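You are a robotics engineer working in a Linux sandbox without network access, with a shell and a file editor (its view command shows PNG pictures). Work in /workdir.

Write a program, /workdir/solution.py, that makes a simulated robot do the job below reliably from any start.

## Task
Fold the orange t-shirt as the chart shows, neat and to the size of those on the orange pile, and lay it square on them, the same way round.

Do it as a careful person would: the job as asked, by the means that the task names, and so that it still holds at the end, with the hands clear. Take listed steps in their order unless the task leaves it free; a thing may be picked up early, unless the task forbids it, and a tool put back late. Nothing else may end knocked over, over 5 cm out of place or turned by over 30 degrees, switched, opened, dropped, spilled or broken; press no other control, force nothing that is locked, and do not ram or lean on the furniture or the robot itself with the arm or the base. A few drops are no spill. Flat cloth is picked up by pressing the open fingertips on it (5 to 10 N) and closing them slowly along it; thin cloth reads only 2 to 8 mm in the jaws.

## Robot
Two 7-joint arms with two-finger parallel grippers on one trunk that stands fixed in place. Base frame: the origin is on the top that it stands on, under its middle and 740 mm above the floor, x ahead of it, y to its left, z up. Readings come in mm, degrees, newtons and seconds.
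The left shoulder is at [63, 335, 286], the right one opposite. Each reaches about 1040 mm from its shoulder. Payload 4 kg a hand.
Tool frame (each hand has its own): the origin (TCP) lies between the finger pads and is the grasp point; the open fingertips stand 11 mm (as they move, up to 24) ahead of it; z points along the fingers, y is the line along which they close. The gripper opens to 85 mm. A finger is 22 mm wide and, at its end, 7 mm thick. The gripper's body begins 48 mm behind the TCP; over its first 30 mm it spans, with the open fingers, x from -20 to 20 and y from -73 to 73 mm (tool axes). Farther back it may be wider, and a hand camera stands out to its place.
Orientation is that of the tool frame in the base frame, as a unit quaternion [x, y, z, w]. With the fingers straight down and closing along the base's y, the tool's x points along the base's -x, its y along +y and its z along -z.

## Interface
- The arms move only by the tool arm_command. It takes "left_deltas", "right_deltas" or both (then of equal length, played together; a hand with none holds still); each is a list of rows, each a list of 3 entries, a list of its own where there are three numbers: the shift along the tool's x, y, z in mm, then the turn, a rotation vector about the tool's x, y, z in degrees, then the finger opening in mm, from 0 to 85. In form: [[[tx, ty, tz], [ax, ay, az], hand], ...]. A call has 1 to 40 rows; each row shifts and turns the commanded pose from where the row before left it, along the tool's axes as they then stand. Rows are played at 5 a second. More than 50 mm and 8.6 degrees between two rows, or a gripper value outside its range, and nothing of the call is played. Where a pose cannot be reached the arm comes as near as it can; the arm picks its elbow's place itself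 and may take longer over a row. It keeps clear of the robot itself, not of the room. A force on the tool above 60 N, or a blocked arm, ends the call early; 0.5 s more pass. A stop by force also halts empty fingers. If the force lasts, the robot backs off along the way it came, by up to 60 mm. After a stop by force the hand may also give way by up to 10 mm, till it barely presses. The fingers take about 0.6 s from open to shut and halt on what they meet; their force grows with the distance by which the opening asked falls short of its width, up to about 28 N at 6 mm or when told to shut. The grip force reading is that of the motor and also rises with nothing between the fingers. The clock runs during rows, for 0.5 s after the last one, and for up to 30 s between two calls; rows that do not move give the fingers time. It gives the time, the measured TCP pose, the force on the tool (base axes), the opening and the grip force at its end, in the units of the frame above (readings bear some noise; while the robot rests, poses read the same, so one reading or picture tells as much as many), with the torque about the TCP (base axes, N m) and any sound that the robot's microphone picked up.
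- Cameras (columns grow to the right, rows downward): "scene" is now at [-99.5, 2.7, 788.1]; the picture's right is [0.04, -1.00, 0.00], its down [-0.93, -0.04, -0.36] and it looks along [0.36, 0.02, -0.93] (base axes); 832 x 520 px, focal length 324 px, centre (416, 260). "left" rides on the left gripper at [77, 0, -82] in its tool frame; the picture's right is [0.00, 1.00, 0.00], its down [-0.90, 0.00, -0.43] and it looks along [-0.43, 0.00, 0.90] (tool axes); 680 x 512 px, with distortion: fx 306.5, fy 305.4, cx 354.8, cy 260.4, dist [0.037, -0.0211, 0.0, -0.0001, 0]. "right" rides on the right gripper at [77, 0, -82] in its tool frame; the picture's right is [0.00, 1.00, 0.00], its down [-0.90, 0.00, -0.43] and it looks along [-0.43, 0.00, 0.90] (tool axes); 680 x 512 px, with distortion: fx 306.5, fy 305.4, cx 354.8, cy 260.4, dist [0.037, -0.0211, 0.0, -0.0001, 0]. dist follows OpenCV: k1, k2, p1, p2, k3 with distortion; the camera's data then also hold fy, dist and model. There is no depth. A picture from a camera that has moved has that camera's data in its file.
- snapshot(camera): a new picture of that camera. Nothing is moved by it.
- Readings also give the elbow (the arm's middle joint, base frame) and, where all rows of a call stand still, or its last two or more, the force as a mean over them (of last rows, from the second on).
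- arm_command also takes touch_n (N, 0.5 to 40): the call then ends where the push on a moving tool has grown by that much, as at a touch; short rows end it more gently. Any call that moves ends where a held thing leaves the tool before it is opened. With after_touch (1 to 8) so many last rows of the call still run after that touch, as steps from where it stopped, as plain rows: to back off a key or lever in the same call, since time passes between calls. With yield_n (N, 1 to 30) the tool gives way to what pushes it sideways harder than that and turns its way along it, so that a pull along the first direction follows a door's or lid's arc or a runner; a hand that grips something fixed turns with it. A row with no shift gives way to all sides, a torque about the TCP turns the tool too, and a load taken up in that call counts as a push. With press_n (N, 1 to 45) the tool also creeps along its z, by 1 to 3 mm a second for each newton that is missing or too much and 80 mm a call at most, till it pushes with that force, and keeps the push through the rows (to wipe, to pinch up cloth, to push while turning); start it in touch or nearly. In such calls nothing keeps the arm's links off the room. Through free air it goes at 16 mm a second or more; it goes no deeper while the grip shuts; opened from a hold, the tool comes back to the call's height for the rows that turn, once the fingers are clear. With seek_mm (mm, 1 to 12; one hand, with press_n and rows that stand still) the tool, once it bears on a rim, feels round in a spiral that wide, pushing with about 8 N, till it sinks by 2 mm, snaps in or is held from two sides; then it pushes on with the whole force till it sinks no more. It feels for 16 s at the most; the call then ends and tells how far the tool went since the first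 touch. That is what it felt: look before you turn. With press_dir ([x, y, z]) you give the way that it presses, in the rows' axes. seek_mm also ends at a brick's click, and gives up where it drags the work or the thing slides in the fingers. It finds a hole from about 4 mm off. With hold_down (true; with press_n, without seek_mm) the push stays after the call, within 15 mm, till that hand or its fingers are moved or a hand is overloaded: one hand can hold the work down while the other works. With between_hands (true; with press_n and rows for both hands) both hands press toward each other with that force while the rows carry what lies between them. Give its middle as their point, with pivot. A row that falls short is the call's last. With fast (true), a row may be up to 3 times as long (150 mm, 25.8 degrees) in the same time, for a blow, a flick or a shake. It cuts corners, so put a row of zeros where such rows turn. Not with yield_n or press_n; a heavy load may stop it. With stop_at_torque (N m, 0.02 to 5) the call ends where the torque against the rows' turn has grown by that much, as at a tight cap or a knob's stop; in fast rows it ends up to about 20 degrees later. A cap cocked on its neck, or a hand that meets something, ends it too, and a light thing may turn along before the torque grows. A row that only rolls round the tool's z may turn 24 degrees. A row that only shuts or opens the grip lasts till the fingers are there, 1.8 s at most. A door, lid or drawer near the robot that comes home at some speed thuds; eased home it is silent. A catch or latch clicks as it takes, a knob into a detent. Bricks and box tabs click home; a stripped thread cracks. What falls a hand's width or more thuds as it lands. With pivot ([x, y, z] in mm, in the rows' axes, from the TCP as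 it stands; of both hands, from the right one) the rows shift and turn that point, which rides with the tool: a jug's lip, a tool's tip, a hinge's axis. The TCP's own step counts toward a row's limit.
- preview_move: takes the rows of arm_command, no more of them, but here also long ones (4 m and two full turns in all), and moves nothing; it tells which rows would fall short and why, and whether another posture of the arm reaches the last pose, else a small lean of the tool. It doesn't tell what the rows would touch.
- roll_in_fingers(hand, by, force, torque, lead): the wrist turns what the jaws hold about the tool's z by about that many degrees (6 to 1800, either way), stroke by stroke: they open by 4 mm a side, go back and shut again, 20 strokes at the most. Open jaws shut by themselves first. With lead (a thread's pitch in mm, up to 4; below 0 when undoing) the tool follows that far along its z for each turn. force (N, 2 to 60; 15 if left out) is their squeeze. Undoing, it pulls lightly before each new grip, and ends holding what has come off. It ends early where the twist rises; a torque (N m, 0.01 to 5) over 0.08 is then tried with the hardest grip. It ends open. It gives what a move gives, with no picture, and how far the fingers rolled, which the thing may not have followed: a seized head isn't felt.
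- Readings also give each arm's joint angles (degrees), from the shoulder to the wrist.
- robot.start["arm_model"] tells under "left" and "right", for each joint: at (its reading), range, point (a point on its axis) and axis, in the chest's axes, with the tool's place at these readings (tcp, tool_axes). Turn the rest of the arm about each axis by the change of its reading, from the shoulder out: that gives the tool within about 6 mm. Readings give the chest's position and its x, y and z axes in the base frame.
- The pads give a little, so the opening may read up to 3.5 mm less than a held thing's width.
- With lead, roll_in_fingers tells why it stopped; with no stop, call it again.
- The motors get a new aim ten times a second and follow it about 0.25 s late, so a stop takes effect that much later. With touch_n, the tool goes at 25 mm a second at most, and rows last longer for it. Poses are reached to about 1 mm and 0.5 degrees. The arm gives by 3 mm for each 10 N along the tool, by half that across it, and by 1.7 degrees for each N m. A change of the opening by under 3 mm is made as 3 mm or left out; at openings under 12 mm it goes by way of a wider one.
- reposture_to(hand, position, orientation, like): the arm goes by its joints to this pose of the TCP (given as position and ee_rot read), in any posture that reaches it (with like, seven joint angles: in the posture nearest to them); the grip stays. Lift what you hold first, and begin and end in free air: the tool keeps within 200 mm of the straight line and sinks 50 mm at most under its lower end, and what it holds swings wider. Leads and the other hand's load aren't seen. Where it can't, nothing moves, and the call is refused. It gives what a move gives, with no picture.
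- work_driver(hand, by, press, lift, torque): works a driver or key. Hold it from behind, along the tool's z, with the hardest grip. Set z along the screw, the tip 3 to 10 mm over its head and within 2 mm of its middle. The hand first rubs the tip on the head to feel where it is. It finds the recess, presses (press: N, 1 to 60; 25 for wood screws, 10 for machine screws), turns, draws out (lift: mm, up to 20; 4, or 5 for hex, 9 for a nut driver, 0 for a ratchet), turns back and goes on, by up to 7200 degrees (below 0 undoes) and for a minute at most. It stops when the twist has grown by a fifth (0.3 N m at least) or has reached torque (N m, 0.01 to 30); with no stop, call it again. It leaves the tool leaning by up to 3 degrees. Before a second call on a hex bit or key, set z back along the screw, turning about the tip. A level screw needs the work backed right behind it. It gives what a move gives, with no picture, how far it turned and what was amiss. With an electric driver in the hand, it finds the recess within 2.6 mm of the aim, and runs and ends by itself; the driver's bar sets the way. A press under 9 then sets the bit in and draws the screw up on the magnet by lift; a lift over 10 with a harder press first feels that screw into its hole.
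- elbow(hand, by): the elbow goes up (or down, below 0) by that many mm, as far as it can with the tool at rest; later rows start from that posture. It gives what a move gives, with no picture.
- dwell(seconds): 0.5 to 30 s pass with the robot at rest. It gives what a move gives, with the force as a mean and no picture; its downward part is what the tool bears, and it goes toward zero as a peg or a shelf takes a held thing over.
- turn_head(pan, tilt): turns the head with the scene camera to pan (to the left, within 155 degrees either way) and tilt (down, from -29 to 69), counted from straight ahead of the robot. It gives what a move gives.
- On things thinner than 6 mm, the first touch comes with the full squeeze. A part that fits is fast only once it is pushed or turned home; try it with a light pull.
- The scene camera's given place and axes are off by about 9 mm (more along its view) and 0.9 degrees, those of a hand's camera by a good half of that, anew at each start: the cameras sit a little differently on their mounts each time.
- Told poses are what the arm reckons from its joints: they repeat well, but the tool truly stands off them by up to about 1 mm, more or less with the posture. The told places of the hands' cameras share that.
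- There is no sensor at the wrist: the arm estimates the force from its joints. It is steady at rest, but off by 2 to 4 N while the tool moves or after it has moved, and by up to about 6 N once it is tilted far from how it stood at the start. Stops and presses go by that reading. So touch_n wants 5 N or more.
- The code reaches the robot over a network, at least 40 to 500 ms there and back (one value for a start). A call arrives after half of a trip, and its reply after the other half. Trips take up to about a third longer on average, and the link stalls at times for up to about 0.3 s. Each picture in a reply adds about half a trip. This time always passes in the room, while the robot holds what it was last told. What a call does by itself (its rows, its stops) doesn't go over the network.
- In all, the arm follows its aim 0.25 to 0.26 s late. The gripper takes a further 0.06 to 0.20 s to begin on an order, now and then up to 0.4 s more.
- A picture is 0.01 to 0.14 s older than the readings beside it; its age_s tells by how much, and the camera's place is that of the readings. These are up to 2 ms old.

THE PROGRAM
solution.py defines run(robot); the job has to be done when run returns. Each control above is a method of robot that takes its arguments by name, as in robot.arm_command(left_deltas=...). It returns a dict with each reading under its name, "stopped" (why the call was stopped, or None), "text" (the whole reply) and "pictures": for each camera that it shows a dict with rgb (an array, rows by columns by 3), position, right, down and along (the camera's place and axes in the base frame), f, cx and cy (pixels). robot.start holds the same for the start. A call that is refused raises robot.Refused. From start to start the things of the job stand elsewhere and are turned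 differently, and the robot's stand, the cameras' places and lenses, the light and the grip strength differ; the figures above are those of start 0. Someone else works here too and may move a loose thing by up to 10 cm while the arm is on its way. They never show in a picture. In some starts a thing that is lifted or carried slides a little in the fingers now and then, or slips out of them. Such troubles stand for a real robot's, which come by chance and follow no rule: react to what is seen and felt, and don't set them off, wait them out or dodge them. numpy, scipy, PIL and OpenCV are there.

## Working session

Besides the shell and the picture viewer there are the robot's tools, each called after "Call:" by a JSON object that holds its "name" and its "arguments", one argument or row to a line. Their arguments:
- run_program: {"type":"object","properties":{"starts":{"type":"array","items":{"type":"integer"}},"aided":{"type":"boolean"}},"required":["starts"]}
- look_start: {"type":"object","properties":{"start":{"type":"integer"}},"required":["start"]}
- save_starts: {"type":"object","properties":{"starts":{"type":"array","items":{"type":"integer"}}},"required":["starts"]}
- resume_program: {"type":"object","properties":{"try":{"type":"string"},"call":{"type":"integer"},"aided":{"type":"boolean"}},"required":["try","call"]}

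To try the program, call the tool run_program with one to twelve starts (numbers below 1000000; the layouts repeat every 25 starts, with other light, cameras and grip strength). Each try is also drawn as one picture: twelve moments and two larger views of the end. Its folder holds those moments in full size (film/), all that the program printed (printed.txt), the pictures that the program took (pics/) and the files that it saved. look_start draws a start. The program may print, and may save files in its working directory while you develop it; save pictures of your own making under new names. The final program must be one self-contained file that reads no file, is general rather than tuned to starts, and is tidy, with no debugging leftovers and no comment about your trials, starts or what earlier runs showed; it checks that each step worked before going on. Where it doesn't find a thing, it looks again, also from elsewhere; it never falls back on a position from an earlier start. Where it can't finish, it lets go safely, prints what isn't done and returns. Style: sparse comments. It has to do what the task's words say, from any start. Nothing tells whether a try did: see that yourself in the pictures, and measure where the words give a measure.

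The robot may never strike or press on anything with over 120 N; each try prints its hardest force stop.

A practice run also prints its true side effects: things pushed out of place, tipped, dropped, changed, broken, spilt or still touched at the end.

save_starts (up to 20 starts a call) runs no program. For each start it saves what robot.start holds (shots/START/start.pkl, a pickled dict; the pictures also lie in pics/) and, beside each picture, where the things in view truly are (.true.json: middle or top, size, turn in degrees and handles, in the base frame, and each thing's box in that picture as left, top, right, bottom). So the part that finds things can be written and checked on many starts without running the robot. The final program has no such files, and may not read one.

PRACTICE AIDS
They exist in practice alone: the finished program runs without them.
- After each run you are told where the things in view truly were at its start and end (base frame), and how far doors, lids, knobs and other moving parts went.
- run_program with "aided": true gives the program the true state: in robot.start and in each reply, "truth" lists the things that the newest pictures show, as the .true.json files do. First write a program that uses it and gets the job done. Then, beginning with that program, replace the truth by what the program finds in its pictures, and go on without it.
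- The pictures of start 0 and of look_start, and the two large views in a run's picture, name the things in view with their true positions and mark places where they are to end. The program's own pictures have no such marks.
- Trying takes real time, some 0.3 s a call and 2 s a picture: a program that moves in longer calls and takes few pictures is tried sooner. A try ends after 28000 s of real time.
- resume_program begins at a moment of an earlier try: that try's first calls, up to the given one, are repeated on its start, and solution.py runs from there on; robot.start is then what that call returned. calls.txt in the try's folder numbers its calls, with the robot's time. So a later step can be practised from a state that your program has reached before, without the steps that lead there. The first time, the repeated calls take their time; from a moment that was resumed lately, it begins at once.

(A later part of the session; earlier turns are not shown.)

```bash
cd /workdir; for s in 0 2 3 4 6 8 9 11 14 16 20 23; do echo "== $s"; grep -E 'RETRY|FAILED|!!|plan strain|^end|^pack|^crease|^strip|left behind|^dragged|^spread|^shoulders' runs/019_start$s/log.txt | cut -c1-220; done
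```

```text
== 0
spread [488,454] 165 [224,16]
crease [110,111,106,104]
dragged [[0,-10],[480,-5]]
crease [116,114,108,105]
dragged [[-2,-10],[477,27]]
RETRY drag the shirt did not come along
dragged [[-3,-16],[477,-12]]
strip ['-126', '-117', '-122', '-133', '116', '121', '124', '130']
shoulders 165.0 [12,4] 1
pack [251,11] 89 [254,254] [111,109] [[69,-84],[67,84]] 50
left behind [0.   0.04] [6.4, 6.0]
   plan strain 9 row 16/16 L ball/cap (3, 2) at [40,-455,68,107,-39,-18,67,-630,57,107,13,4]
   !! [69,71,-30,29,-4,72,-2] [-61,19,36,131,-31,41,48] [87,-440,113,107,-29,-17,112,-614,98,106,9,2] ["left hand out of reach, approached as far as the arm can: row 13 (row 13: the arm would meet the robot's body; short
   plan strain 8 row 4/4 L ball/cap (3, 2) at [40,-455,68,107,-45,-21,67,-630,57,107,14,4]
   !! [69,71,-30,29,-4,72,-2] [-75,20,24,130,-29,40,48] [88,-440,113,107,-29,-17,103,-618,89,107,10,3] ["left hand out of reach, approached as far as the arm can: row 1 (row 1: the arm would meet the robot's body; short 
   !! [60,82,-43,32,-17,67,7] [-88,28,20,127,-35,41,64] [57,-450,84,113,-52,-25,68,-629,57,107,15,4] ["left hand out of reach, approached as far as the arm can: row 5 (row 5: the arm would meet the robot's body; short by
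RETRY stack a hand fell short
pack [247,37] 93 [213,262] [96,92] [[47,-84],[46,84]] 57
left behind [0.   0.18] [7.2, 7.6]
   !! [70,72,-31,28,1,72,5] [-70,24,30,131,-36,39,56] [88,-439,95,97,-26,-15,102,-617,70,106,11,3] ["left hand out of reach, approached as far as the arm can: row 15 (row 15: the arm would meet the robot's body; short by
   !! [64,79,-39,30,-7,69,9] [-94,26,8,128,-29,36,54] [68,-447,75,102,-40,-19,89,-623,58,107,15,4] ["left hand out of reach, approached as far as the arm can: row 4 (row 4: the arm would meet the robot's body; short by 1
   !! [66,79,-12,33,-48,71,17] [-95,28,8,128,-29,36,55] [56,-451,68,112,-51,-25,81,-626,52,107,14,4] ["left hand out of reach, approached as far as the arm can: row 1 (row 1: the arm would meet the robot's body; short by
   !! [66,79,-12,33,-48,71,17] [-96,28,8,127,-29,36,56] [56,-451,68,112,-51,-25,69,-629,50,107,14,5] ["left hand out of reach, approached as far as the arm can: row 1 (row 1: the arm would meet the robot's body; short by
   !! [66,79,-12,33,-48,71,17] [-98,29,8,126,-29,37,58] [56,-451,68,112,-51,-25,61,-632,49,107,15,4] ["left hand out of reach, approached as far as the arm can: row 1 (row 1: the arm would meet the robot's body; short by
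   !! [66,79,-12,33,-48,71,17] [-99,29,9,125,-28,38,58] [56,-451,68,112,-51,-25,54,-634,49,107,15,4] ["left hand out of reach, approached as far as the arm can: row 1 (row 1: the arm would meet the robot's body; short by
   !! [59,63,-9,52,-44,76,8] [-86,10,10,124,-17,52,42] [132,-352,145,124,-47,-20,107,-608,157,115,12,4] ["left hand out of reach, approached as far as the arm can: row 5 (row 5: the arm would meet the robot's body; short
end ('[-9,1]', -2.2, '[236,264]', '[-22,-4]')
== 2
spread [483,450] 170 [230,-2]
   plan strain 8 row 19/19 L ball/cap (6, 6) at [-26,153,56,114,-5,11,118,-203,58,284,6,-23]
   plan strain 11 row 2/2 L ball/cap (6, 6) at [-26,153,7,114,-5,11,118,-203,9,284,6,-23]
   plan strain 9 row 1/12 L near at [-16,157,25,114,-6,11,123,-203,15,284,4,-22]
crease [92,103,103,100]
dragged [[-4,-6],[475,0]]
   plan strain 9 row 1/4 R near at [107,147,11,110,12,12,290,-146,10,109,11,0]
crease [108,102,92,79]
dragged [[-1,-12],[477,37]]
RETRY drag the shirt did not come along
dragged [[-2,-25],[477,-1]]
strip ['-116', '-111', '-108', '-111', '113', '112', '110', '105']
shoulders 165.0 [-2,-1] -1
pack [281,25] 103 [255,231] [108,113] [[66,-84],[71,84]] 50
   plan strain 9 row 16/16 R bend at [166,97,65,183,-19,-17,332,131,66,193,-23,-22]
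left behind [0. 0.] [6.4, 7.5]
end ('[2,6]', 3.5, '[238,230]', '[1,-6]')
== 3
spread [482,347] 137 [219,14]
   !! [38,74,-92,80,60,99,-77] [70,34,-40,105,23,46,4] [169,-120,120,136,-10,11,-19,113,116,303,-5,4] ['left hand out of reach, approached as far as the arm can: row 5 (row 5: the arm would meet the other arm; short by 1
crease [110,106,95,88]
   !! [47,68,-64,81,58,70,-60] [90,36,-14,107,2,40,21] [164,-193,11,124,-4,3,-47,76,52,304,-6,-4] ['left hand out of reach, approached as far as the arm can: row 1 (row 1: the arm would meet the other arm; short by 41.0 
dragged [[-11,-29],[466,25]]
RETRY drag the shirt did not come along
   plan strain 7 row 2/2 L ball/cap (0, 4) at [-25,75,9,-49,3,-3,184,-194,13,311,18,-21]
dragged [[-9,-36],[469,4]]
crease [118,120,117,110]
strip ['-123', '-87', '-109', '-120', '91', '103', '111', '115']
   plan strain 11 row 24/24 R ball/cap (2, 0) at [-37,124,57,34,11,-2,95,212,63,204,-33,-23]
   !! [96,28,-44,139,48,38,-34] [67,72,-17,36,-11,103,-53] [-38,124,58,34,11,-2,96,211,71,204,-34,-23] ["right hand out of reach, approached as far as the arm can: row 8 (row 8: the arm would meet the robot's body; short
   plan strain 11 row 3/3 R ball/cap (2, 0) at [-37,124,8,34,11,-2,95,212,14,204,-33,-23]
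   !! [115,26,-18,140,41,27,-24] [68,73,-16,36,-11,102,-52] [-37,123,40,34,11,-2,95,211,64,204,-34,-23] ["right hand out of reach, approached as far as the arm can: row 1 (row 1: the arm would meet the robot's body; shor
   plan strain 11 row 3/3 R ball/cap (2, 0) at [-37,124,8,34,11,-2,95,212,14,204,-33,-23]
   !! [117,27,-16,141,44,25,-27] [67,73,-16,36,-11,102,-52] [-37,123,30,34,11,-2,96,211,62,204,-34,-23] ["right hand out of reach, approached as far as the arm can: row 1 (row 1: the arm would meet the robot's body; shor
   plan strain 11 row 2/2 R ball/cap (2, 0) at [-37,124,8,34,11,-2,95,212,14,204,-33,-23]
   !! [120,30,-13,141,47,22,-31] [67,73,-16,36,-11,102,-52] [-37,124,19,34,11,-2,96,211,62,204,-34,-23] ["right hand out of reach, approached as far as the arm can: row 1 (row 1: the arm would meet the robot's body; shor
   !! [118,31,-10,141,50,21,-29] [66,71,-16,46,-11,96,-50] [-26,107,11,34,11,-2,96,188,47,204,-34,-23] []
RETRY fold_hem the fingers missed the cloth
strip ['-123', '-88', '-109', '-121', '90', '103', '110', '114']
   plan strain 14 row 26/26 R ball/cap (2, 0) at [-38,121,57,34,11,-2,94,215,63,204,-33,-23]
   !! [106,24,-30,138,40,34,-24] [64,73,-28,38,-3,102,-56] [-38,122,57,34,11,-2,94,212,75,204,-35,-22] ["right hand out of reach, approached as far as the arm can: row 8 (row 8: the arm would meet the robot's body; short
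   plan strain 14 row 1/1 R ball/cap (2, 0) at [-38,121,57,34,11,-2,94,215,63,204,-33,-23]
   !! [116,22,-17,139,33,30,-16] [64,73,-28,37,-3,101,-56] [-38,121,57,34,11,-2,93,213,75,204,-35,-22] ["right hand out of reach, approached as far as the arm can: row 1 (row 1: the arm would meet the robot's body; short
   plan strain 14 row 3/3 R ball/cap (2, 0) at [-38,121,8,34,11,-2,94,215,14,204,-33,-23]
   !! [119,25,-13,140,38,26,-21] [65,74,-28,36,-3,102,-56] [-38,121,40,34,11,-3,94,214,65,203,-35,-22] ["right hand out of reach, approached as far as the arm can: row 1 (row 1: the arm would meet the robot's body; short
   plan strain 14 row 3/3 R ball/cap (2, 0) at [-38,121,8,34,11,-2,94,215,14,204,-33,-23]
   !! [120,27,-11,141,40,24,-23] [65,74,-28,37,-3,101,-56] [-38,120,30,34,11,-2,94,213,63,203,-35,-22] ["right hand out of reach, approached as far as the arm can: row 1 (row 1: the arm would meet the robot's body; short
   plan strain 14 row 3/3 R ball/cap (2, 0) at [-38,121,8,34,11,-2,94,215,14,204,-33,-23]
   !! [122,28,-10,141,42,22,-25] [65,74,-28,37,-3,101,-56] [-38,121,22,34,11,-2,94,213,63,203,-35,-22] ["right hand out of reach, approached as far as the arm can: row 1 (row 1: the arm would meet the robot's body; short
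   !! [120,31,-6,141,46,19,-24] [62,72,-27,46,-2,95,-55] [-26,105,12,34,11,-2,95,191,49,203,-34,-22] []
RETRY fold_hem the fingers missed the cloth
strip ['-123', '-87', '-109', '-120', '90', '103', '110', '115']
   plan strain 17 row 25/25 R ball/cap (2, 0) at [-39,121,57,34,11,-2,92,217,63,204,-33,-23]
   !! [100,26,-37,139,45,36,-30] [67,71,-16,38,-13,102,-52] [-39,121,57,34,11,-2,94,215,78,203,-35,-21] ["right hand out of reach, approached as far as the arm can: row 8 (row 8: the arm would meet the robot's body; shor
   plan strain 17 row 1/1 R ball/cap (2, 0) at [-39,121,57,34,11,-2,92,217,63,204,-33,-23]
   !! [108,24,-28,139,40,33,-24] [67,71,-16,38,-13,102,-52] [-40,121,57,34,11,-2,94,215,78,203,-35,-21] ["right hand out of reach, approached as far as the arm can: row 1 (row 1: the arm would meet the robot's body; shor
   plan strain 17 row 1/1 R ball/cap (2, 0) at [-39,121,57,34,11,-2,92,217,63,204,-33,-23]
   !! [120,22,-12,139,30,29,-13] [67,71,-16,38,-13,102,-52] [-39,121,57,34,11,-2,94,215,78,203,-35,-21] ["right hand out of reach, approached as far as the arm can: row 1 (row 1: the arm would meet the robot's body; shor
RETRY fold_hem the hands could not get above the cloth
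FAILED the hands could not get above the cloth
== 4
spread [479,455] 167 [228,-5]
   plan strain 7 row 28/28 pair (15, 9) at [136,-188,58,117,-11,21,-19,93,54,287,0,0]
   !! [60,56,-35,63,18,90,-33] [80,32,-29,105,20,50,-17] [152,-146,115,122,-12,20,-5,84,108,281,1,-1] ['left hand out of reach, approached as far as the arm can: row 7 (row 7: the arm would meet the other arm; short by 6
   plan strain 7 row 3/3 pair (15, 9) at [136,-188,58,117,-11,21,-19,93,54,287,0,0]
   plan strain 8 row 2/2 R ball/cap (10, 6) at [136,-188,9,117,-11,21,-19,93,5,287,0,0]
crease [98,106,103,99]
dragged [[0,-13],[479,6]]
crease [106,99,87,76]
dragged [[-2,1],[476,41]]
RETRY drag the shirt did not come along
dragged [[-3,-9],[476,9]]
strip ['-128', '-113', '-110', '-113', '115', '116', '112', '107']
shoulders 165.0 [6,-2] -2
pack [259,26] 102 [255,237] [111,111] [[69,-84],[69,84]] 50
left behind [0. 0.] [7.8, 4.3]
RETRY stack a layer of the shirt stayed on the table
pack [262,16] 103 [239,237] [111,110] [[60,-84],[60,84]] 59
   plan strain 7 row 2/2 L near at [150,84,17,183,-19,-17,315,120,18,193,-24,-22]
left behind [0.   0.01] [8.7, 7.1]
   !! [73,66,-6,50,-54,49,18] [-73,24,26,112,-25,51,52] [51,-498,116,119,-36,-36,93,-713,125,117,9,1] ["left hand out of reach, approached as far as the arm can: row 3 (row 3: the arm would meet the robot's body; short b
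end ('[10,4]', 4.3, '[228,236]', '[7,-8]')
== 6
spread [484,337] 135 [227,4]
   !! [49,39,-35,91,16,61,-47] [66,33,-38,107,11,42,32] [180,-112,119,140,-8,3,-34,102,115,319,-13,3] ['left hand out of reach, approached as far as the arm can: row 10 (row 10: the arm would meet the other arm; short by
crease [102,96,81,72]
dragged [[-8,-29],[465,50]]
RETRY drag the shirt did not come along
   plan strain 8 row 1/2 L near at [-15,70,40,-46,30,-32,212,-181,37,133,17,-18]
   plan strain 7 row 1/5 L ball/cap (0, 4) at [-13,68,13,-46,27,-25,212,-181,12,133,12,-15]
dragged [[-11,-30],[467,14]]
crease [116,119,112,108]
dragged [[1,9],[480,-10]]
strip ['-117', '-108', '-109', '-114', '112', '110', '110', '113']
shoulders 75.0 [4,-9] -3
pack [260,-8] -49 [252,233] [102,113] [[60,-84],[71,84]] 50
   plan strain 11 row 1/4 R near at [352,-7,33,40,-32,-8,233,-98,31,210,-4,16]
left behind [0. 0.] [6.1, 8.4]
end ('[12,8]', -4.4, '[254,233]', '[27,-4]')
== 8
spread [487,470] 169 [227,6]
crease [106,109,105,89]
dragged [[6,-2],[482,58]]
crease [104,105,97,90]
strip ['-96', '-102', '-99', '-98', '105', '99', '99', '97']
RETRY fold_hem an edge of the shirt is not where it should be
RETRY fold_hem an edge of the shirt is not where it should be
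RETRY fold_hem an edge of the shirt is not where it should be
FAILED an edge of the shirt is not where it should be
== 9
spread [481,446] 163 [231,10]
crease [88,100,102,102]
dragged [[-8,-9],[472,-10]]
crease [111,99,82,62]
dragged [[4,-14],[480,49]]
RETRY drag the shirt did not come along
dragged [[-2,-29],[478,-18]]
strip ['-120', '-114', '-115', '-120', '113', '116', '116', '116']
shoulders 165.0 [5,1] -1
pack [262,7] 91 [254,237] [110,108] [[68,-84],[66,84]] 50
left behind [0. 0.] [4.9, 4.9]
   plan strain 7 row 16/16 L ball/cap (1, 2) at [109,-423,62,92,-21,-11,61,-592,58,77,15,-3]
   plan strain 7 row 3/3 L ball/cap (3, 2) at [70,-425,62,112,-41,-15,10,-582,48,78,15,-4]
   !! [67,77,-33,27,-5,74,0] [-96,26,29,140,-52,34,68] [85,-424,61,108,-34,-14,23,-585,48,77,15,-4] ["left hand out of reach, approached as far as the arm can: row 2 (row 2: the arm would meet the robot's body; short by 
   !! [60,66,-17,44,-30,76,-2] [-95,5,17,136,-22,44,35] [128,-363,130,123,-42,-15,52,-569,140,86,13,-3] ["left hand out of reach, approached as far as the arm can: row 4 (row 4: the arm would meet the robot's body; short
   !! [59,66,-17,44,-30,76,-2] [-93,1,15,135,-19,46,30] [129,-361,130,123,-42,-15,66,-565,154,89,13,-3] ["left hand out of reach, approached as far as the arm can: row 1 (row 1: the arm would meet the robot's body; short
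end ('[-7,8]', 0.3, '[236,238]', '[-2,5]')
== 11
spread [484,448] 164 [227,-3]
crease [91,101,102,102]
dragged [[2,-18],[480,20]]
   plan strain 13 row 2/4 L near at [69,146,11,109,17,8,240,-163,12,105,8,-7]
crease [110,98,86,72]
dragged [[7,-12],[483,48]]
RETRY drag the shirt did not come along
dragged [[1,-14],[480,13]]
strip ['-118', '-110', '-111', '-117', '110', '113', '113', '110']
shoulders 165.0 [8,0] -2
pack [236,12] 92 [257,239] [111,110] [[69,-84],[68,84]] 50
left behind [0.   0.09] [4.8, 5.9]
   !! [69,72,-32,29,-2,70,-4] [-60,21,35,127,-30,46,54] [76,-454,116,107,-29,-19,130,-622,101,116,10,5] ["left hand out of reach, approached as far as the arm can: row 13 (row 13: the arm would meet the robot's body; sho
   !! [69,72,-32,28,-2,70,-4] [-80,21,14,126,-23,42,48] [76,-454,117,107,-29,-19,120,-627,90,117,11,5] ["left hand out of reach, approached as far as the arm can: row 1 (row 1: the arm would meet the robot's body; short 
   !! [69,72,-32,28,-2,70,-4] [-81,22,13,125,-24,41,50] [76,-454,117,107,-29,-19,115,-630,85,117,11,5] ["left hand out of reach, approached as far as the arm can: row 1 (row 1: the arm would meet the robot's body; short 
RETRY stack a hand fell short
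   !! [69,72,-32,28,-2,70,-4] [-81,22,13,125,-24,42,50] [76,-454,117,107,-29,-19,117,-629,87,117,11,5] ["left hand out of reach, approached as far as the arm can: row 1 (row 1: the arm would meet the robot's body; short 
   !! [69,72,-32,28,-2,70,-4] [-81,23,14,125,-24,42,50] [76,-454,117,107,-29,-19,116,-630,86,117,11,6] ["left hand out of reach, approached as far as the arm can: row 1 (row 1: the arm would meet the robot's body; short 
   !! [69,72,-32,28,-2,70,-4] [-81,23,14,125,-24,42,50] [76,-454,117,107,-29,-19,115,-630,85,116,11,5] ["left hand out of reach, approached as far as the arm can: row 1 (row 1: the arm would meet the robot's body; short 
   !! [69,72,-32,29,-2,70,-4] [-82,23,13,126,-25,40,50] [76,-454,117,107,-29,-19,115,-630,80,116,11,5] ["left hand out of reach, approached as far as the arm can: row 1 (row 1: the arm would meet the robot's body; short 
   !! [69,72,-32,29,-2,70,-4] [-82,24,13,126,-25,40,51] [76,-454,117,107,-29,-19,115,-629,75,116,11,5] ["left hand out of reach, approached as far as the arm can: row 1 (row 1: the arm would meet the robot's body; short 
   !! [69,72,-32,29,-2,70,-4] [-82,24,13,126,-26,39,52] [76,-454,117,107,-29,-19,115,-627,72,116,11,5] ["left hand out of reach, approached as far as the arm can: row 1 (row 1: the arm would meet the robot's body; short 
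   !! [69,72,-32,29,-2,70,-4] [-82,25,12,128,-26,37,53] [76,-454,117,107,-29,-19,115,-621,65,116,11,5] ["left hand out of reach, approached as far as the arm can: row 1 (row 1: the arm would meet the robot's body; short 
   !! [69,72,-32,29,-2,70,-4] [-83,25,12,129,-27,36,54] [76,-454,117,107,-29,-19,114,-616,60,116,11,5] ["left hand out of reach, approached as far as the arm can: row 1 (row 1: the arm would meet the robot's body; short 
   !! [69,72,-32,29,-2,70,-4] [-83,25,11,130,-28,34,55] [76,-454,117,107,-29,-19,114,-611,56,116,11,5] ["left hand out of reach, approached as far as the arm can: row 1 (row 1: the arm would meet the robot's body; short 
RETRY stack the folded shirt is not to be seen
RETRY stack the folded shirt is not to be seen
FAILED the folded shirt is not to be seen
== 14
   !! [40,55,-23,77,23,53,13] [76,30,-2,143,-3,21,-156] [414,-122,12,99,0,0,78,-167,16,100,-5,-14] ['stops so far: 1, the hardest at 60 N', 'stopped in row 1 (left hand): the force on the tool passed its limit at 60 N (t
spread [485,448] 166 [228,17]
crease [89,101,104,101]
dragged [[-1,-26],[478,4]]
RETRY drag the shirt did not come along
   plan strain 11 row 1/4 L near at [29,170,10,104,2,14,105,-180,11,284,8,-19]
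dragged [[4,-11],[482,34]]
   plan strain 7 row 2/4 L near at [63,139,11,113,19,6,229,-162,13,105,6,-7]
crease [123,110,91,73]
dragged [[10,-2],[487,51]]
RETRY drag the shirt did not come along
dragged [[4,-11],[483,22]]
strip ['-129', '-115', '-113', '-124', '122', '116', '117', '116']
shoulders 165.0 [10,-9] -3
pack [236,16] 94 [258,252] [112,111] [[70,-84],[69,84]] 50
left behind [0.   0.01] [4.8, 2.4]
RETRY stack a layer of the shirt stayed on the table
pack [238,4] 91 [253,254] [108,110] [[62,-84],[64,84]] 54
left behind [0.   0.01] [6.5, 7.2]
   !! [61,64,-24,38,-14,80,-4] [-76,10,19,125,-24,51,38] [134,-362,152,114,-34,-11,137,-619,161,106,15,1] ["left hand out of reach, approached as far as the arm can: row 6 (row 6: the arm would meet the robot's body; sho
   !! [61,64,-24,38,-14,80,-4] [-73,7,18,124,-22,52,34] [133,-362,151,114,-34,-11,147,-614,174,108,15,1] ["left hand out of reach, approached as far as the arm can: row 1 (row 1: the arm would meet the robot's body; shor
end ('[-4,9]', 2.3, '[239,246]', '[3,-6]')
== 16
spread [482,381] 144 [234,-2]
crease [111,114,111,104]
dragged [[0,0],[479,-28]]
RETRY drag the shirt did not come along
   plan strain 9 row 16/16 L ball/cap (0, 5) at [59,-46,61,133,-16,18,288,-293,59,133,-5,6]
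dragged [[-1,13],[479,-5]]
crease [108,112,109,111]
strip ['-105', '-110', '-108', '-111', '121', '108', '108', '101']
shoulders 120.0 [-12,-3] 6
pack [246,-91] 136 [236,231] [112,111] [[62,-84],[62,84]] 57
left behind [0. 0.] [6.0, 6.8]
end ('[3,11]', -4.4, '[244,225]', '[-19,27]')
== 20
spread [480,436] 165 [225,21]
   plan strain 7 row 9/10 L near at [130,194,39,90,-17,7,153,-189,27,280,-13,-6]
crease [107,108,100,92]
   plan strain 10 row 2/3 L near at [71,186,14,100,11,17,118,-167,14,280,12,-15]
dragged [[-3,-4],[476,-27]]
RETRY drag the shirt did not come along
   plan strain 8 row 1/4 R near at [46,182,11,97,3,18,79,-175,11,267,4,-16]
dragged [[-2,8],[478,-11]]
crease [103,102,93,83]
dragged [[4,-1],[482,31]]
RETRY drag the shirt did not come along
dragged [[2,-14],[482,-26]]
strip ['-115', '-117', '-118', '-120', '119', '117', '118', '125']
shoulders 165.0 [7,9] 1
pack [249,11] 89 [259,244] [114,111] [[72,-84],[69,84]] 50
left behind [0. 0.] [4.7, 4.3]
RETRY stack a layer of the shirt stayed on the table
pack [250,3] 88 [253,246] [109,103] [[63,-84],[57,84]] 54
left behind [0. 0.] [6.2, 6.2]
   !! [72,74,-30,28,2,68,9] [-84,28,30,130,-44,41,63] [79,-453,70,93,-24,-17,60,-628,57,93,15,1] ["left hand out of reach, approached as far as the arm can: row 16 (row 16: the arm would meet the robot's body; short by 9
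   !! [72,74,-30,28,2,69,9] [-95,27,16,130,-39,36,57] [79,-452,69,93,-24,-16,53,-630,51,93,15,0] ["left hand out of reach, approached as far as the arm can: row 1 (row 1: the arm would meet the robot's body; short by 6.0
   !! [71,75,-16,31,-24,66,22] [-98,29,17,129,-38,37,60] [63,-459,62,93,-34,-20,36,-628,46,93,15,1] ["left hand out of reach, approached as far as the arm can: row 1 (row 1: the arm would meet the robot's body; short by 
   !! [71,75,-16,32,-24,66,22] [-99,29,17,128,-38,38,61] [62,-460,62,93,-34,-20,26,-630,46,93,15,1] ["left hand out of reach, approached as far as the arm can: row 1 (row 1: the arm would meet the robot's body; short by 
   !! [58,68,-21,41,-30,77,9] [-86,9,21,127,-20,50,43] [122,-375,142,112,-46,-17,60,-608,151,102,13,0] ["left hand out of reach, approached as far as the arm can: row 5 (row 5: the arm would meet the robot's body; short 
   !! [58,68,-21,41,-30,78,9] [-84,6,20,127,-18,52,40] [121,-375,142,112,-46,-17,73,-602,164,104,12,0] ["left hand out of reach, approached as far as the arm can: row 1 (row 1: the arm would meet the robot's body; short 
   !! [58,68,-21,41,-30,78,9] [-82,5,19,127,-17,53,38] [121,-375,142,112,-46,-17,85,-597,174,106,12,0] ["left hand out of reach, approached as far as the arm can: row 1 (row 1: the arm would meet the robot's body; short 
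RETRY stack the arms could not get out of the way
   !! [58,68,-21,41,-30,78,9] [-80,3,18,126,-15,55,34] [121,-375,142,112,-46,-17,95,-593,185,108,11,1] ["left hand out of reach, approached as far as the arm can: row 1 (row 1: the arm would meet the robot's body; short 
RETRY stack the folded shirt is not to be seen
FAILED the folded shirt is not to be seen
== 23
spread [484,318] 130 [230,24]
   !! [50,36,-35,97,23,55,-52] [78,31,-25,104,9,45,21] [196,-111,121,139,-1,0,-20,115,116,307,-7,3] ['left hand out of reach, approached as far as the arm can: row 9 (row 9: the arm would meet the other arm; short by 12.
crease [97,103,99,98]
dragged [[-9,-47],[471,-32]]
crease [97,108,108,105]
dragged [[-1,-2],[479,7]]
strip ['-101', '-94', '-97', '-100', '100', '97', '98', '99']
   plan strain 8 row 18/18 L ball/cap (2, 0) at [132,251,63,214,-32,-31,24,143,56,224,6,-6]
   plan strain 8 row 1/2 L ball/cap (2, 0) at [132,252,39,214,-32,-31,23,142,30,224,5,-6]
shoulders 75.0 [-3,-5] -1
pack [263,3] -45 [245,207] [103,110] [[61,-84],[67,84]] 51
   plan strain 19 row 1/4 R near at [354,13,33,45,-31,-9,244,-82,32,235,-4,22]
left behind [0.03 0.  ] [6.5, 5.2]
end ('[1,-3]', 2.3, '[230,213]', '[-2,-27]')
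```

```bash
cd /workdir; cat dev/arms.py
```

```text
def relax(wish, weight, obstacles, spare, guess):
    """Bends a two-hand path (knots by 12) as little as it takes to be reachable and clear."""
    n = len(wish)
    diff = np.diff(np.eye(n), axis=0)
    smooth = np.kron(diff.T @ diff, np.diag(np.tile([.12, .12, .12, .3, .35, .35], 2) ** 2))
    spring = smooth + np.diag(weight.ravel() ** 2)
    probes = np.r_[np.zeros((1, 12)), .05 * np.eye(12)]

    def cost(x):
        d = (x - wish).ravel()
        return d @ spring @ d + (strain(x[1:], obstacles, spare) ** 2).sum()

    x, best = guess, cost(guess)
    for _ in range(25):
        if best < 1e-3:
            break
        r = strain(x[:, None] + probes, obstacles, spare)
        r[0] = 0
        jac = (r[:, 1:] - r[:, :1]) / .05
        hess = spring.copy()
        for i in range(n):
            hess[12 * i:12 * i + 12, 12 * i:12 * i + 12] += jac[i] @ jac[i].T
        grad = spring @ (x - wish).ravel() + (jac @ r[:, 0, :, None]).ravel()
        step = -np.linalg.solve(hess, grad).reshape(n, 12)
        step *= min(1, 40 / max(abs(step).max(), 1e-9))
        trials = ((cost(x + k * step), x + k * step) for k in (1, .4, .15, .05))
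        lower, trial = next((t for t in trials if t[0] < best), (None, None))
        if trial is None:
            break
        x, gain, best = trial, best - lower, lower
        if gain < .003 * best:
            break
    return x, best + (strain(rows_of(x), obstacles) ** 2).sum()


def choose_leans(path, weight, obstacles, spare):
    """Gives each hand in turn the smoothest run of leans that is reachable and clear."""
    jump = .25 * ((LEANS[:, None] - LEANS) ** 2).sum(-1)
    path = path.copy()
    strains = [(arm_strain(h, path[:, 6 * i:6 * i + 6], obstacles)[1] ** 2).sum() for i, h in enumerate(HANDS)]
    for i in np.argsort(strains)[::-1]:
        own, other = slice(6 * i, 6 * i + 6), slice(6 - 6 * i, 12 - 6 * i)
        poses = path[:, None, own].repeat(len(LEANS), 1)
        poses[..., 4:] = LEANS
        balls, over = arm_strain(HANDS[i], poses, obstacles, spare)
        clash = pair_strain(balls, arm_shape(HANDS[1 - i], path[:, None, other])[0], spare)
        pull = (LEANS - path[:, None, own][..., 4:]) * weight[:, None, own][..., 4:]
        cost = (over ** 2).sum(-1) + .3 * (clash ** 2).sum(-1) + (pull ** 2).sum(-1)
        for k in range(1, len(path)):
            cost[k] += (cost[k - 1] + jump).min(1)
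        pick = cost[-1].argmin()
        for k in range(len(path) - 1, 0, -1):
            if weight[k, own][4] < 5:
                path[k, own] = poses[k, pick]
            pick = (cost[k - 1] + jump[pick]).argmin()
    return path


def detour(start, goal, obstacles):
    """The best chain of random stops between two poses of both hands."""
    rng = np.random.default_rng(0)
    share, stray = (rng.choice(values, (700, 2)).repeat(6, 1) for values in ((0, 0, .5, 1, 1), (0, 1, 1)))
    stops = start + share * (goal - start) + stray * rng.normal(0, np.tile([110, 110, 90, 40, 15, 15], 2), (700, 12))
    stops[:, 2::6] = stops[:, 2::6].clip(100, 480)
    stops = rng.permutation(np.unique(stops, axis=0))
    stops = np.vstack([start, goal, stops[np.argsort(strain(stops, obstacles, 5.).max(-1), kind="stable")[:56]]])
    i, j = np.triu_indices(len(stops), 1)
    samples = stops[i, None] + np.linspace(.04, .96, 12)[:, None] * (stops[j] - stops[i])[:, None]
    graph = np.zeros((len(stops),) * 2)
    graph[i, j] = 1 + knots(stops[j] - stops[i]) * (1 + (strain(samples, obstacles) ** 2).sum(-1).mean(-1) / 30)
    onward, chain = dijkstra(graph, False, 1, True)[1], [0]
    while onward[chain[-1]] != 1:
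        chain.append(onward[chain[-1]])
    return stops[chain[1:]]


def rows_of(path, mm=46.):
    """A two-hand path in even steps that fit the rows of a command."""
    clock = np.r_[0, np.cumsum(knots(np.diff(path, axis=0), mm, 7.8) + 1e-6)]
    ticks = np.linspace(0, clock[-1], int(np.ceil(clock[-1])) + 1)[1:]
    return np.stack([np.interp(ticks, clock, column) for column in path.T], -1)


def knots(change, mm=60., degrees=25.):
    """How many steps of that size a change of both hands' poses takes."""
    d = change.reshape(change.shape[:-1] + (2, 6))
    return np.maximum((norm(d[..., :3]) + .4 * norm(d[..., 4:])) / mm, norm(d[..., 3:]) / degrees).max(-1)


# ---------------------------------------------------------------- motion

# How firmly each number of a pose is kept.
FIXED = vec(30, 30, 30, 30, 30, 30)
ON_TRACK = vec(5, 5, 5, .4, .2, .2)
WIPING = vec(.7, .7, 8, .2, .4, .4)
ROUGHLY = vec(.4, .4, 3, .1, .2, .2)
PARKED = vec(.3, .3, .3, .02, .1, .1)
LOOSE = vec(.06, .06, .08, .03, .05, .05)

# A pinch: where it ends, the direction in which the fingers close, and by how much that may be off.
Grip = namedtuple("Grip", "point closing slack")
# A moment of a carry: a point for each grip, and how far the cloth has turned since the pinch.
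Key = namedtuple("Key", "points turn")
# Two grips, the fingers' opening for them, the track from there and the direction in which the cloth is laid.
# In a scoop the hand leans by that angle: the inner finger pins the layers, the outer one ploughs along the table.
Move = namedtuple("Move", "grips bite track onward scoop", defaults=[np.zeros(2), 0.])
LAY_LEAN = 15.


def slide(move, grip):
    """How the hand moves while its fingers close."""
    half = move.bite / 2 * (move.scoop > 0)
    return np.r_[half * way(grip.closing), -max(2, half * np.sin(np.radians(move.scoop)) - 2.5)]


class Arms:
    def __init__(self, robot):
        self.robot, self.obstacles, self.trail, self.outward = robot, [], [], np.zeros(2)
        self.pose, self.opening, self.holding = {}, {}, {}
        self.hook = None  # DEV
        self.read(robot.start)
        for h in HANDS:
            width = robot.start[h + "_gripper_width"]
            self.opening[h] = min(width, 85.) if width > 12 else 0.

    def read(self, reply):
        self.reply = reply
        for h in HANDS:
            rot = Rotation.from_quat(reply[h + "_ee_rot"])
            z = rot.apply([0, 0, 1])
            lean = unit(z[:2]) * np.degrees(np.arccos(np.clip(-z[2], -1, 1)))
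            x = (Rotation.from_rotvec(np.radians([-lean[1], lean[0], 0])) * rot).apply([-1, 0, 0])
            tip = reply[h + "_position"] + TCP_TO_TIP * z
            roll = reply[h + "_joint angles"][6] * (-1 if h == "left" else 1)
            near = heading(h, tip - WRIST_TO_TIP * z) + 180 + roll
            self.pose[h] = np.r_[tip, near + wrap(angle(x) - near), lean]

    def deltas(self, hand, path, widths):
        poses = np.vstack([self.pose[hand], path])
        axes = tool_axes(poses)
        back = np.swapaxes(axes[:-1], 1, 2)
        shifts = (back @ np.diff(poses[:, :3] - TCP_TO_TIP * axes[..., 2], axis=0)[..., None])[..., 0]
        turns = Rotation.from_matrix(back @ axes[1:]).as_rotvec(degrees=True)
        shifts *= np.minimum(1, 49.9 / norm(shifts).clip(1))[:, None]
        turns *= np.minimum(1, 8.55 / norm(turns).clip(1))[:, None]
        return [[s.tolist(), t.tolist(), float(w)] for s, t, w in zip(shifts, turns, widths)]

    def send(self, paths, openings=None, **options):
        """Plays up to 40 poses for each hand in paths; tells whether the hands got there."""
        widths = {h: (openings or {}).get(h, [self.opening[h]] * len(path)) for h, path in paths.items()}
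        rows = {h + "_deltas": self.deltas(h, path, widths[h]) for h, path in paths.items()}
        self.read(self.robot.arm_command(**rows, **options))
        self.opening.update({h: widths[h][-1] for h in paths})
        log_move(self, paths)  # DEV
        return not self.reply["stopped"] and all(
            norm(self.pose[h][:3] - path[-1, :3]) < 12 and norm(self.pose[h][3:] - path[-1, 3:]) < 8
            for h, path in paths.items())

    def both(self):
        return np.r_[self.pose["left"], self.pose["right"]]

    def route(self, ways, spare=0., poses=None):
        """ways: for each moving hand, a list of (pose, weight). Returns knots, their legs and the cost."""
        poses = poses or self.pose
        wish, weight, legs = [np.r_[poses["left"], poses["right"]]], [np.r_[FIXED, FIXED]], [0]
        last = weight[0]
        for i in range(max(map(len, ways.values()))):
            aims = [ways[h][i] if h in ways else (poses[h], FIXED) for h in HANDS]
            goal, hold = (np.concatenate(part) for part in zip(*aims))
            start = wish[-1]
            n = int(np.ceil(max(knots(goal - start), .01)))
            for k in range(1, n + 1):
                wish.append(start + (goal - start) * k / n)
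                weight.append(hold if k == n else np.minimum(hold, last))
                legs.append(i)
            last = hold
        task = np.array(wish), np.array(weight), self.obstacles, spare
        path, cost = relax(*task, task[0])
        if cost > 200:
            path, cost = min((path, cost), relax(*task, choose_leans(*task)), key=lambda found: found[1])
        return path, np.array(legs), cost

    def follow(self, ways, step=46., opening=None, leave=0):
        """Plays all but the last `leave` legs. Where the arms fall short, the rest is planned anew with more room."""
        for spare in (0., 6., 14.):
            path, legs, _ = self.route(ways, spare)
            path = path[legs <= legs[-1] - leave]
            rows = rows_of(path, step)
            log_plan(rows, self.obstacles)  # DEV
            swing = max(np.ptp(heading(h, wrist_of(rows[:, 6 * i:6 * i + 6]))) for i, h in enumerate(HANDS))
            for part in np.array_split(rows, int(max(len(rows) / 40.5, min(swing / 60, len(rows) / 6))) + 1):
                paths = {h: part[:, 6 * i:6 * i + 6] for i, h in enumerate(HANDS) if h in ways}
                arrived = self.send(paths, {h: [w] * len(part) for h, w in (opening or {}).items()})
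                self.raise_elbows()
                self.trail += list(part[:knots(part - self.both()).argmin() + 1][::-3][::-1])
                if not arrived:
                    break
            else:
                return True
            if self.lost():
                break
            knot = knots(path - self.both()).argmin()
            ways = {h: w[legs[min(knot + 1, len(path) - 1)]:] for h, w in ways.items()}
        return False

    def travel(self, goals, opening=None, hold=FIXED):
        """Empty hands go up, across and down to their goals; by a detour, if they would meet."""
        rise, goal = self.both(), np.concatenate([goals[h] for h in HANDS])
        over, high = goal.copy(), np.minimum(rise, goal)[2::6].clip(100)
        rise[2::6], over[2::6] = np.maximum(high, rise[2::6]), np.maximum(high, goal[2::6])

        def ways(stops):
            chain = [(rise, ROUGHLY), *((stop, LOOSE) for stop in stops), (over, np.minimum(hold, ROUGHLY)), (goal, hold)]
            return {h: [(poses[6 * i:6 * i + 6], weight) for poses, weight in chain] for i, h in enumerate(HANDS)}

        def worst(choice):
            return strain(rows_of(self.route(choice)[0]), self.obstacles).max()

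        middle = (rise + over) / 2
        middle[2::6] += (.2 * norm((over - rise).reshape(2, 6)[:, :2])).clip(None, 60)
        choice = ways([middle])
        if worst(choice) > 7:
            choice = min(choice, ways(detour(rise, over, self.obstacles)), key=worst)
            log('   detour', len(choice['left']))  # DEV
        return self.follow(choice, opening=opening)

    def drift(self, hand):
        return norm(self.reply[hand + "_elbow"] - arm_shape(hand, self.pose[hand])[0][ELBOW])

    def raise_elbows(self):
        """The elbows lag sideways in long swings, and then get in the other arm's way."""
        for h in HANDS:
            if self.drift(h) > 60 and self.pose[h][2] > 45:
                before = self.drift(h), self.reply['time']  # DEV
                self.read(self.robot.elbow(hand=h, by=300))
                log('   elbow', h, I([before[0], self.drift(h)]), '%.1f' % (self.reply['time'] - before[1]), I(self.reply[h + '_joint angles']))  # DEV

    def unwind(self):
        """Brings the shoulder joints back to the middle of their ranges; the hands have to be in free air."""
        for h, sign in zip(HANDS, (-1, 1)):
            joints = self.reply[h + "_joint angles"]
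            if abs(joints[2]) > 12 or joints[1] < 0:
                ahead = heading(h, self.pose[h])
                like = [sign * ahead, 20, 0, 100, 0, 60, sign * (self.pose[h][3] - ahead - 180)]
                with suppress(self.robot.Refused):
                    self.read(self.robot.reposture_to(
                        hand=h, position=self.reply[h + "_position"], orientation=self.reply[h + "_ee_rot"],
                        like=[float(q) for q in like]))

    def stances(self, hand, move, i, yaw):
        """The hand's best poses with their costs, at the start of grip i and at each key."""
        grip = move.grips[i]
        off, lean = lattice(np.linspace(-grip.slack, grip.slack, 3), np.arange(-44, 45, 4)).reshape(-1, 2).T
        # Leaning, the fingertips touch with a corner.
        corner = 11 * np.cos(np.radians(lean)) * np.clip(lean / 10, -1, 1)
        ahead = way(yaw + off)
        poses = np.c_[grip.point[:2] - slide(move, grip)[:2] + ahead * corner[:, None],
                      grip.point[2] + 11 * abs(np.sin(np.radians(lean))), yaw + off,
                      ahead * lean[:, None] + move.scoop * way(grip.closing + off)]
        sets = [(poses, (lean / 4) ** 2 + (off / 2) ** 2 + ((yaw - self.pose[hand][3]) / 60) ** 2)]
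        for key in move.track:
            easy = heading(hand, key.points[i]) + 180
            twisted = np.clip(yaw + key.turn, easy - 145, easy + 145)
            poses = np.c_[np.tile(np.r_[key.points[i], twisted], (len(LEANS), 1)), LEANS]
            sets.append((poses, (norm(LEANS) / 12) ** 2 + ((twisted - yaw - key.turn) / 4) ** 2))
        found = []
        for poses, cost in sets:
            balls, over = arm_strain(hand, poses, self.obstacles)
            cost = cost + (over ** 2).sum(-1)
            keep = np.argsort(cost)[:36]
            found.append((poses[keep], balls[keep], cost[keep]))
        return found

    def holds(self, move, count):
        """The best ways for the two hands to take two grips, judged at each key by itself: (cost, poses)."""
        options = {}
        for h, (i, grip) in product(HANDS, enumerate(move.grips)):
            ahead = heading(h, grip.point) + 180
            yaws = ahead + wrap(grip.closing + 90 - ahead) + 180 * np.arange(-2, 3)
            options[h, i] = [self.stances(h, move, i, yaw) for yaw in yaws if abs(yaw - ahead) < 200]
        pairs = [(sum(s[2][0] for s in a + b), hands, a, b) for hands in (HANDS, HANDS[::-1])
                 for a, b in product(options[hands[0], 0], options[hands[1], 1])]
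        found = []
        for least, hands, a, b in sorted(pairs, key=lambda pair: pair[0]):
            if len(found) >= count and least > found[count - 1][0]:
                break
            costs = [p[2][:, None] + q[2] + (pair_strain(p[1][:, None], q[1], 12.) ** 2).sum(-1) for p, q in zip(a, b)]
            i, j = np.unravel_index(costs[0].argmin(), costs[0].shape)
            found.append((sum(c.min() for c in costs), dict(zip(hands, (a[0][0][i], b[0][0][j])))))
            found.sort(key=lambda hold: hold[0])
        return found[:count]

    def choose(self, move):
        """The cost and the hands' poses, in the grips' order, from which they can best follow the track."""
        best = (np.inf, None)
        for cost, poses in self.holds(move, 5):
            if cost < best[0]:
                ways = self.along(self.grasp(poses, move), move, poses)
                best = min(best, (cost + self.route(ways, 0., poses)[2], poses), key=lambda hold: hold[0])
        return best

    @staticmethod
    def grasp(poses, move):
        return {h: (pose[3], pose[:2] + slide(move, grip)[:2] - grip.point[:2])
                for (h, pose), grip in zip(poses.items(), move.grips)}

    @staticmethod
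    def along(holding, move, poses):
        """The ways of holding hands through the track's keys; they end leaning back toward the laid cloth."""
        ways = {}
        for i, (h, (yaw, offset)) in enumerate(holding.items()):
            leans = np.linspace(poses[h][4:], -LAY_LEAN * move.onward, len(move.track) + 1)[1:]
            ways[h] = [(np.r_[Frame(key.points[i], key.turn).at(*offset), key.points[i, 2], yaw + key.turn, lean], ON_TRACK)
                       for key, lean in zip(move.track, leans)]
        return ways

    def take(self, move):
        """Presses the open fingertips on the cloth and closes them slowly."""
        cost, poses = self.choose(move)
        log('take', I(cost), {h: I(p) for h, p in poses.items()})  # DEV
        above, down = ({h: p + vec(0, 0, z, 0, 0, 0) for h, p in poses.items()} for z in (50, 1))
        if not self.travel(above, {h: move.bite for h in poses}):
            raise Failed("the hands could not get above the cloth")
        self.follow({h: [(p, FIXED)] for h, p in down.items()}, 25.)
        closing = vec(1, 1, 1, .8, .6, .4, .2, 0, 0, 0)
        self.send({h: self.pose[h] + np.outer(1 - closing, np.r_[slide(move, grip), 0, 0, 0])
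                   for h, grip in zip(poses, move.grips)}, {h: move.bite * closing for h in poses}, press_n=7.5)
        self.holding, self.outward = self.grasp(poses, move), -way(move.grips[0].closing)
        self.trail = [self.both() + np.tile([0, 0, 14, 0, 0, 0], 2)]
        if self.lost():
            raise Failed("the fingers missed the cloth")

    def lost(self):
        return any(self.reply[h + "_gripper_width"] < .9 for h in self.holding)

    def carry(self, move, step, start=0, stop=None):
        """Follows that part of the track."""
        ways = self.along(self.holding, move._replace(track=move.track[start:]), self.pose)
        if stop is None and move.onward.any():
            # A hand that has to lean forward wraps cloth round its finger, so it stops short.
            for h, end in zip(HANDS, self.route(ways)[0][-1].reshape(2, 6)):
                for pose, _ in ways[h][-2:]:
                    pose[:3] += max(end[4:] @ move.onward - 10, 0) * np.r_[-.6 * move.onward, .3]
        arrived = self.follow(ways, step, leave=len(move.track[stop:]) if stop else 0)
        if self.lost() or not arrived:
            raise Failed("the cloth slipped from the fingers" if self.lost() else "a hand fell short")

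    def lay(self, move, step, start=0):
        self.carry(move, step, start)
        self.hook and self.hook()  # DEV
        self.let_go(move.onward, move.track[-1].points[0, 2] - 6)

    def put_back(self):
        """Lays what the hands still hold down where they took it."""
        if self.holding:
            self.follow({h: [(poses[6 * i:6 * i + 6], ON_TRACK) for poses in self.trail[::-1]]
                         for i, h in enumerate(HANDS)}, 26.)
            self.let_go(self.outward, 18.)

    def let_go(self, onward=np.zeros(2), level=None):
        """Opens the fingers; sweeping on at that level, the hinder one wipes the pinched end flat."""
        hands, self.holding = list(self.holding), {}
        if hands and not onward.any():
            self.send({h: np.tile(self.pose[h], (2, 1)) for h in hands}, {h: [36.] * 2 for h in hands})
        elif hands:
            width = 20 + 2 * min(max(self.reply[h + "_gripper_width"] for h in hands), 8)
            starts = {h: self.pose[h] + np.r_[(width / 2 - 3) * onward, 0, 0, 0, 0] for h in hands}
            for pose in starts.values():
                axes = tool_axes(pose)
                dip = (width / 2 + 7) * axes[2, 1] * np.sign(axes[:2, 1] @ onward)
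                pose[2] = level + 11 * abs(axes[2, 0]) + max(dip, -dip - 10)
            self.follow({h: [(starts[h], WIPING)] for h in hands}, 9., dict.fromkeys(hands, width))
            self.follow({h: [(starts[h] + np.r_[42 * onward, 0, 0, 0, 0], WIPING)] for h in hands}, 14.)
```

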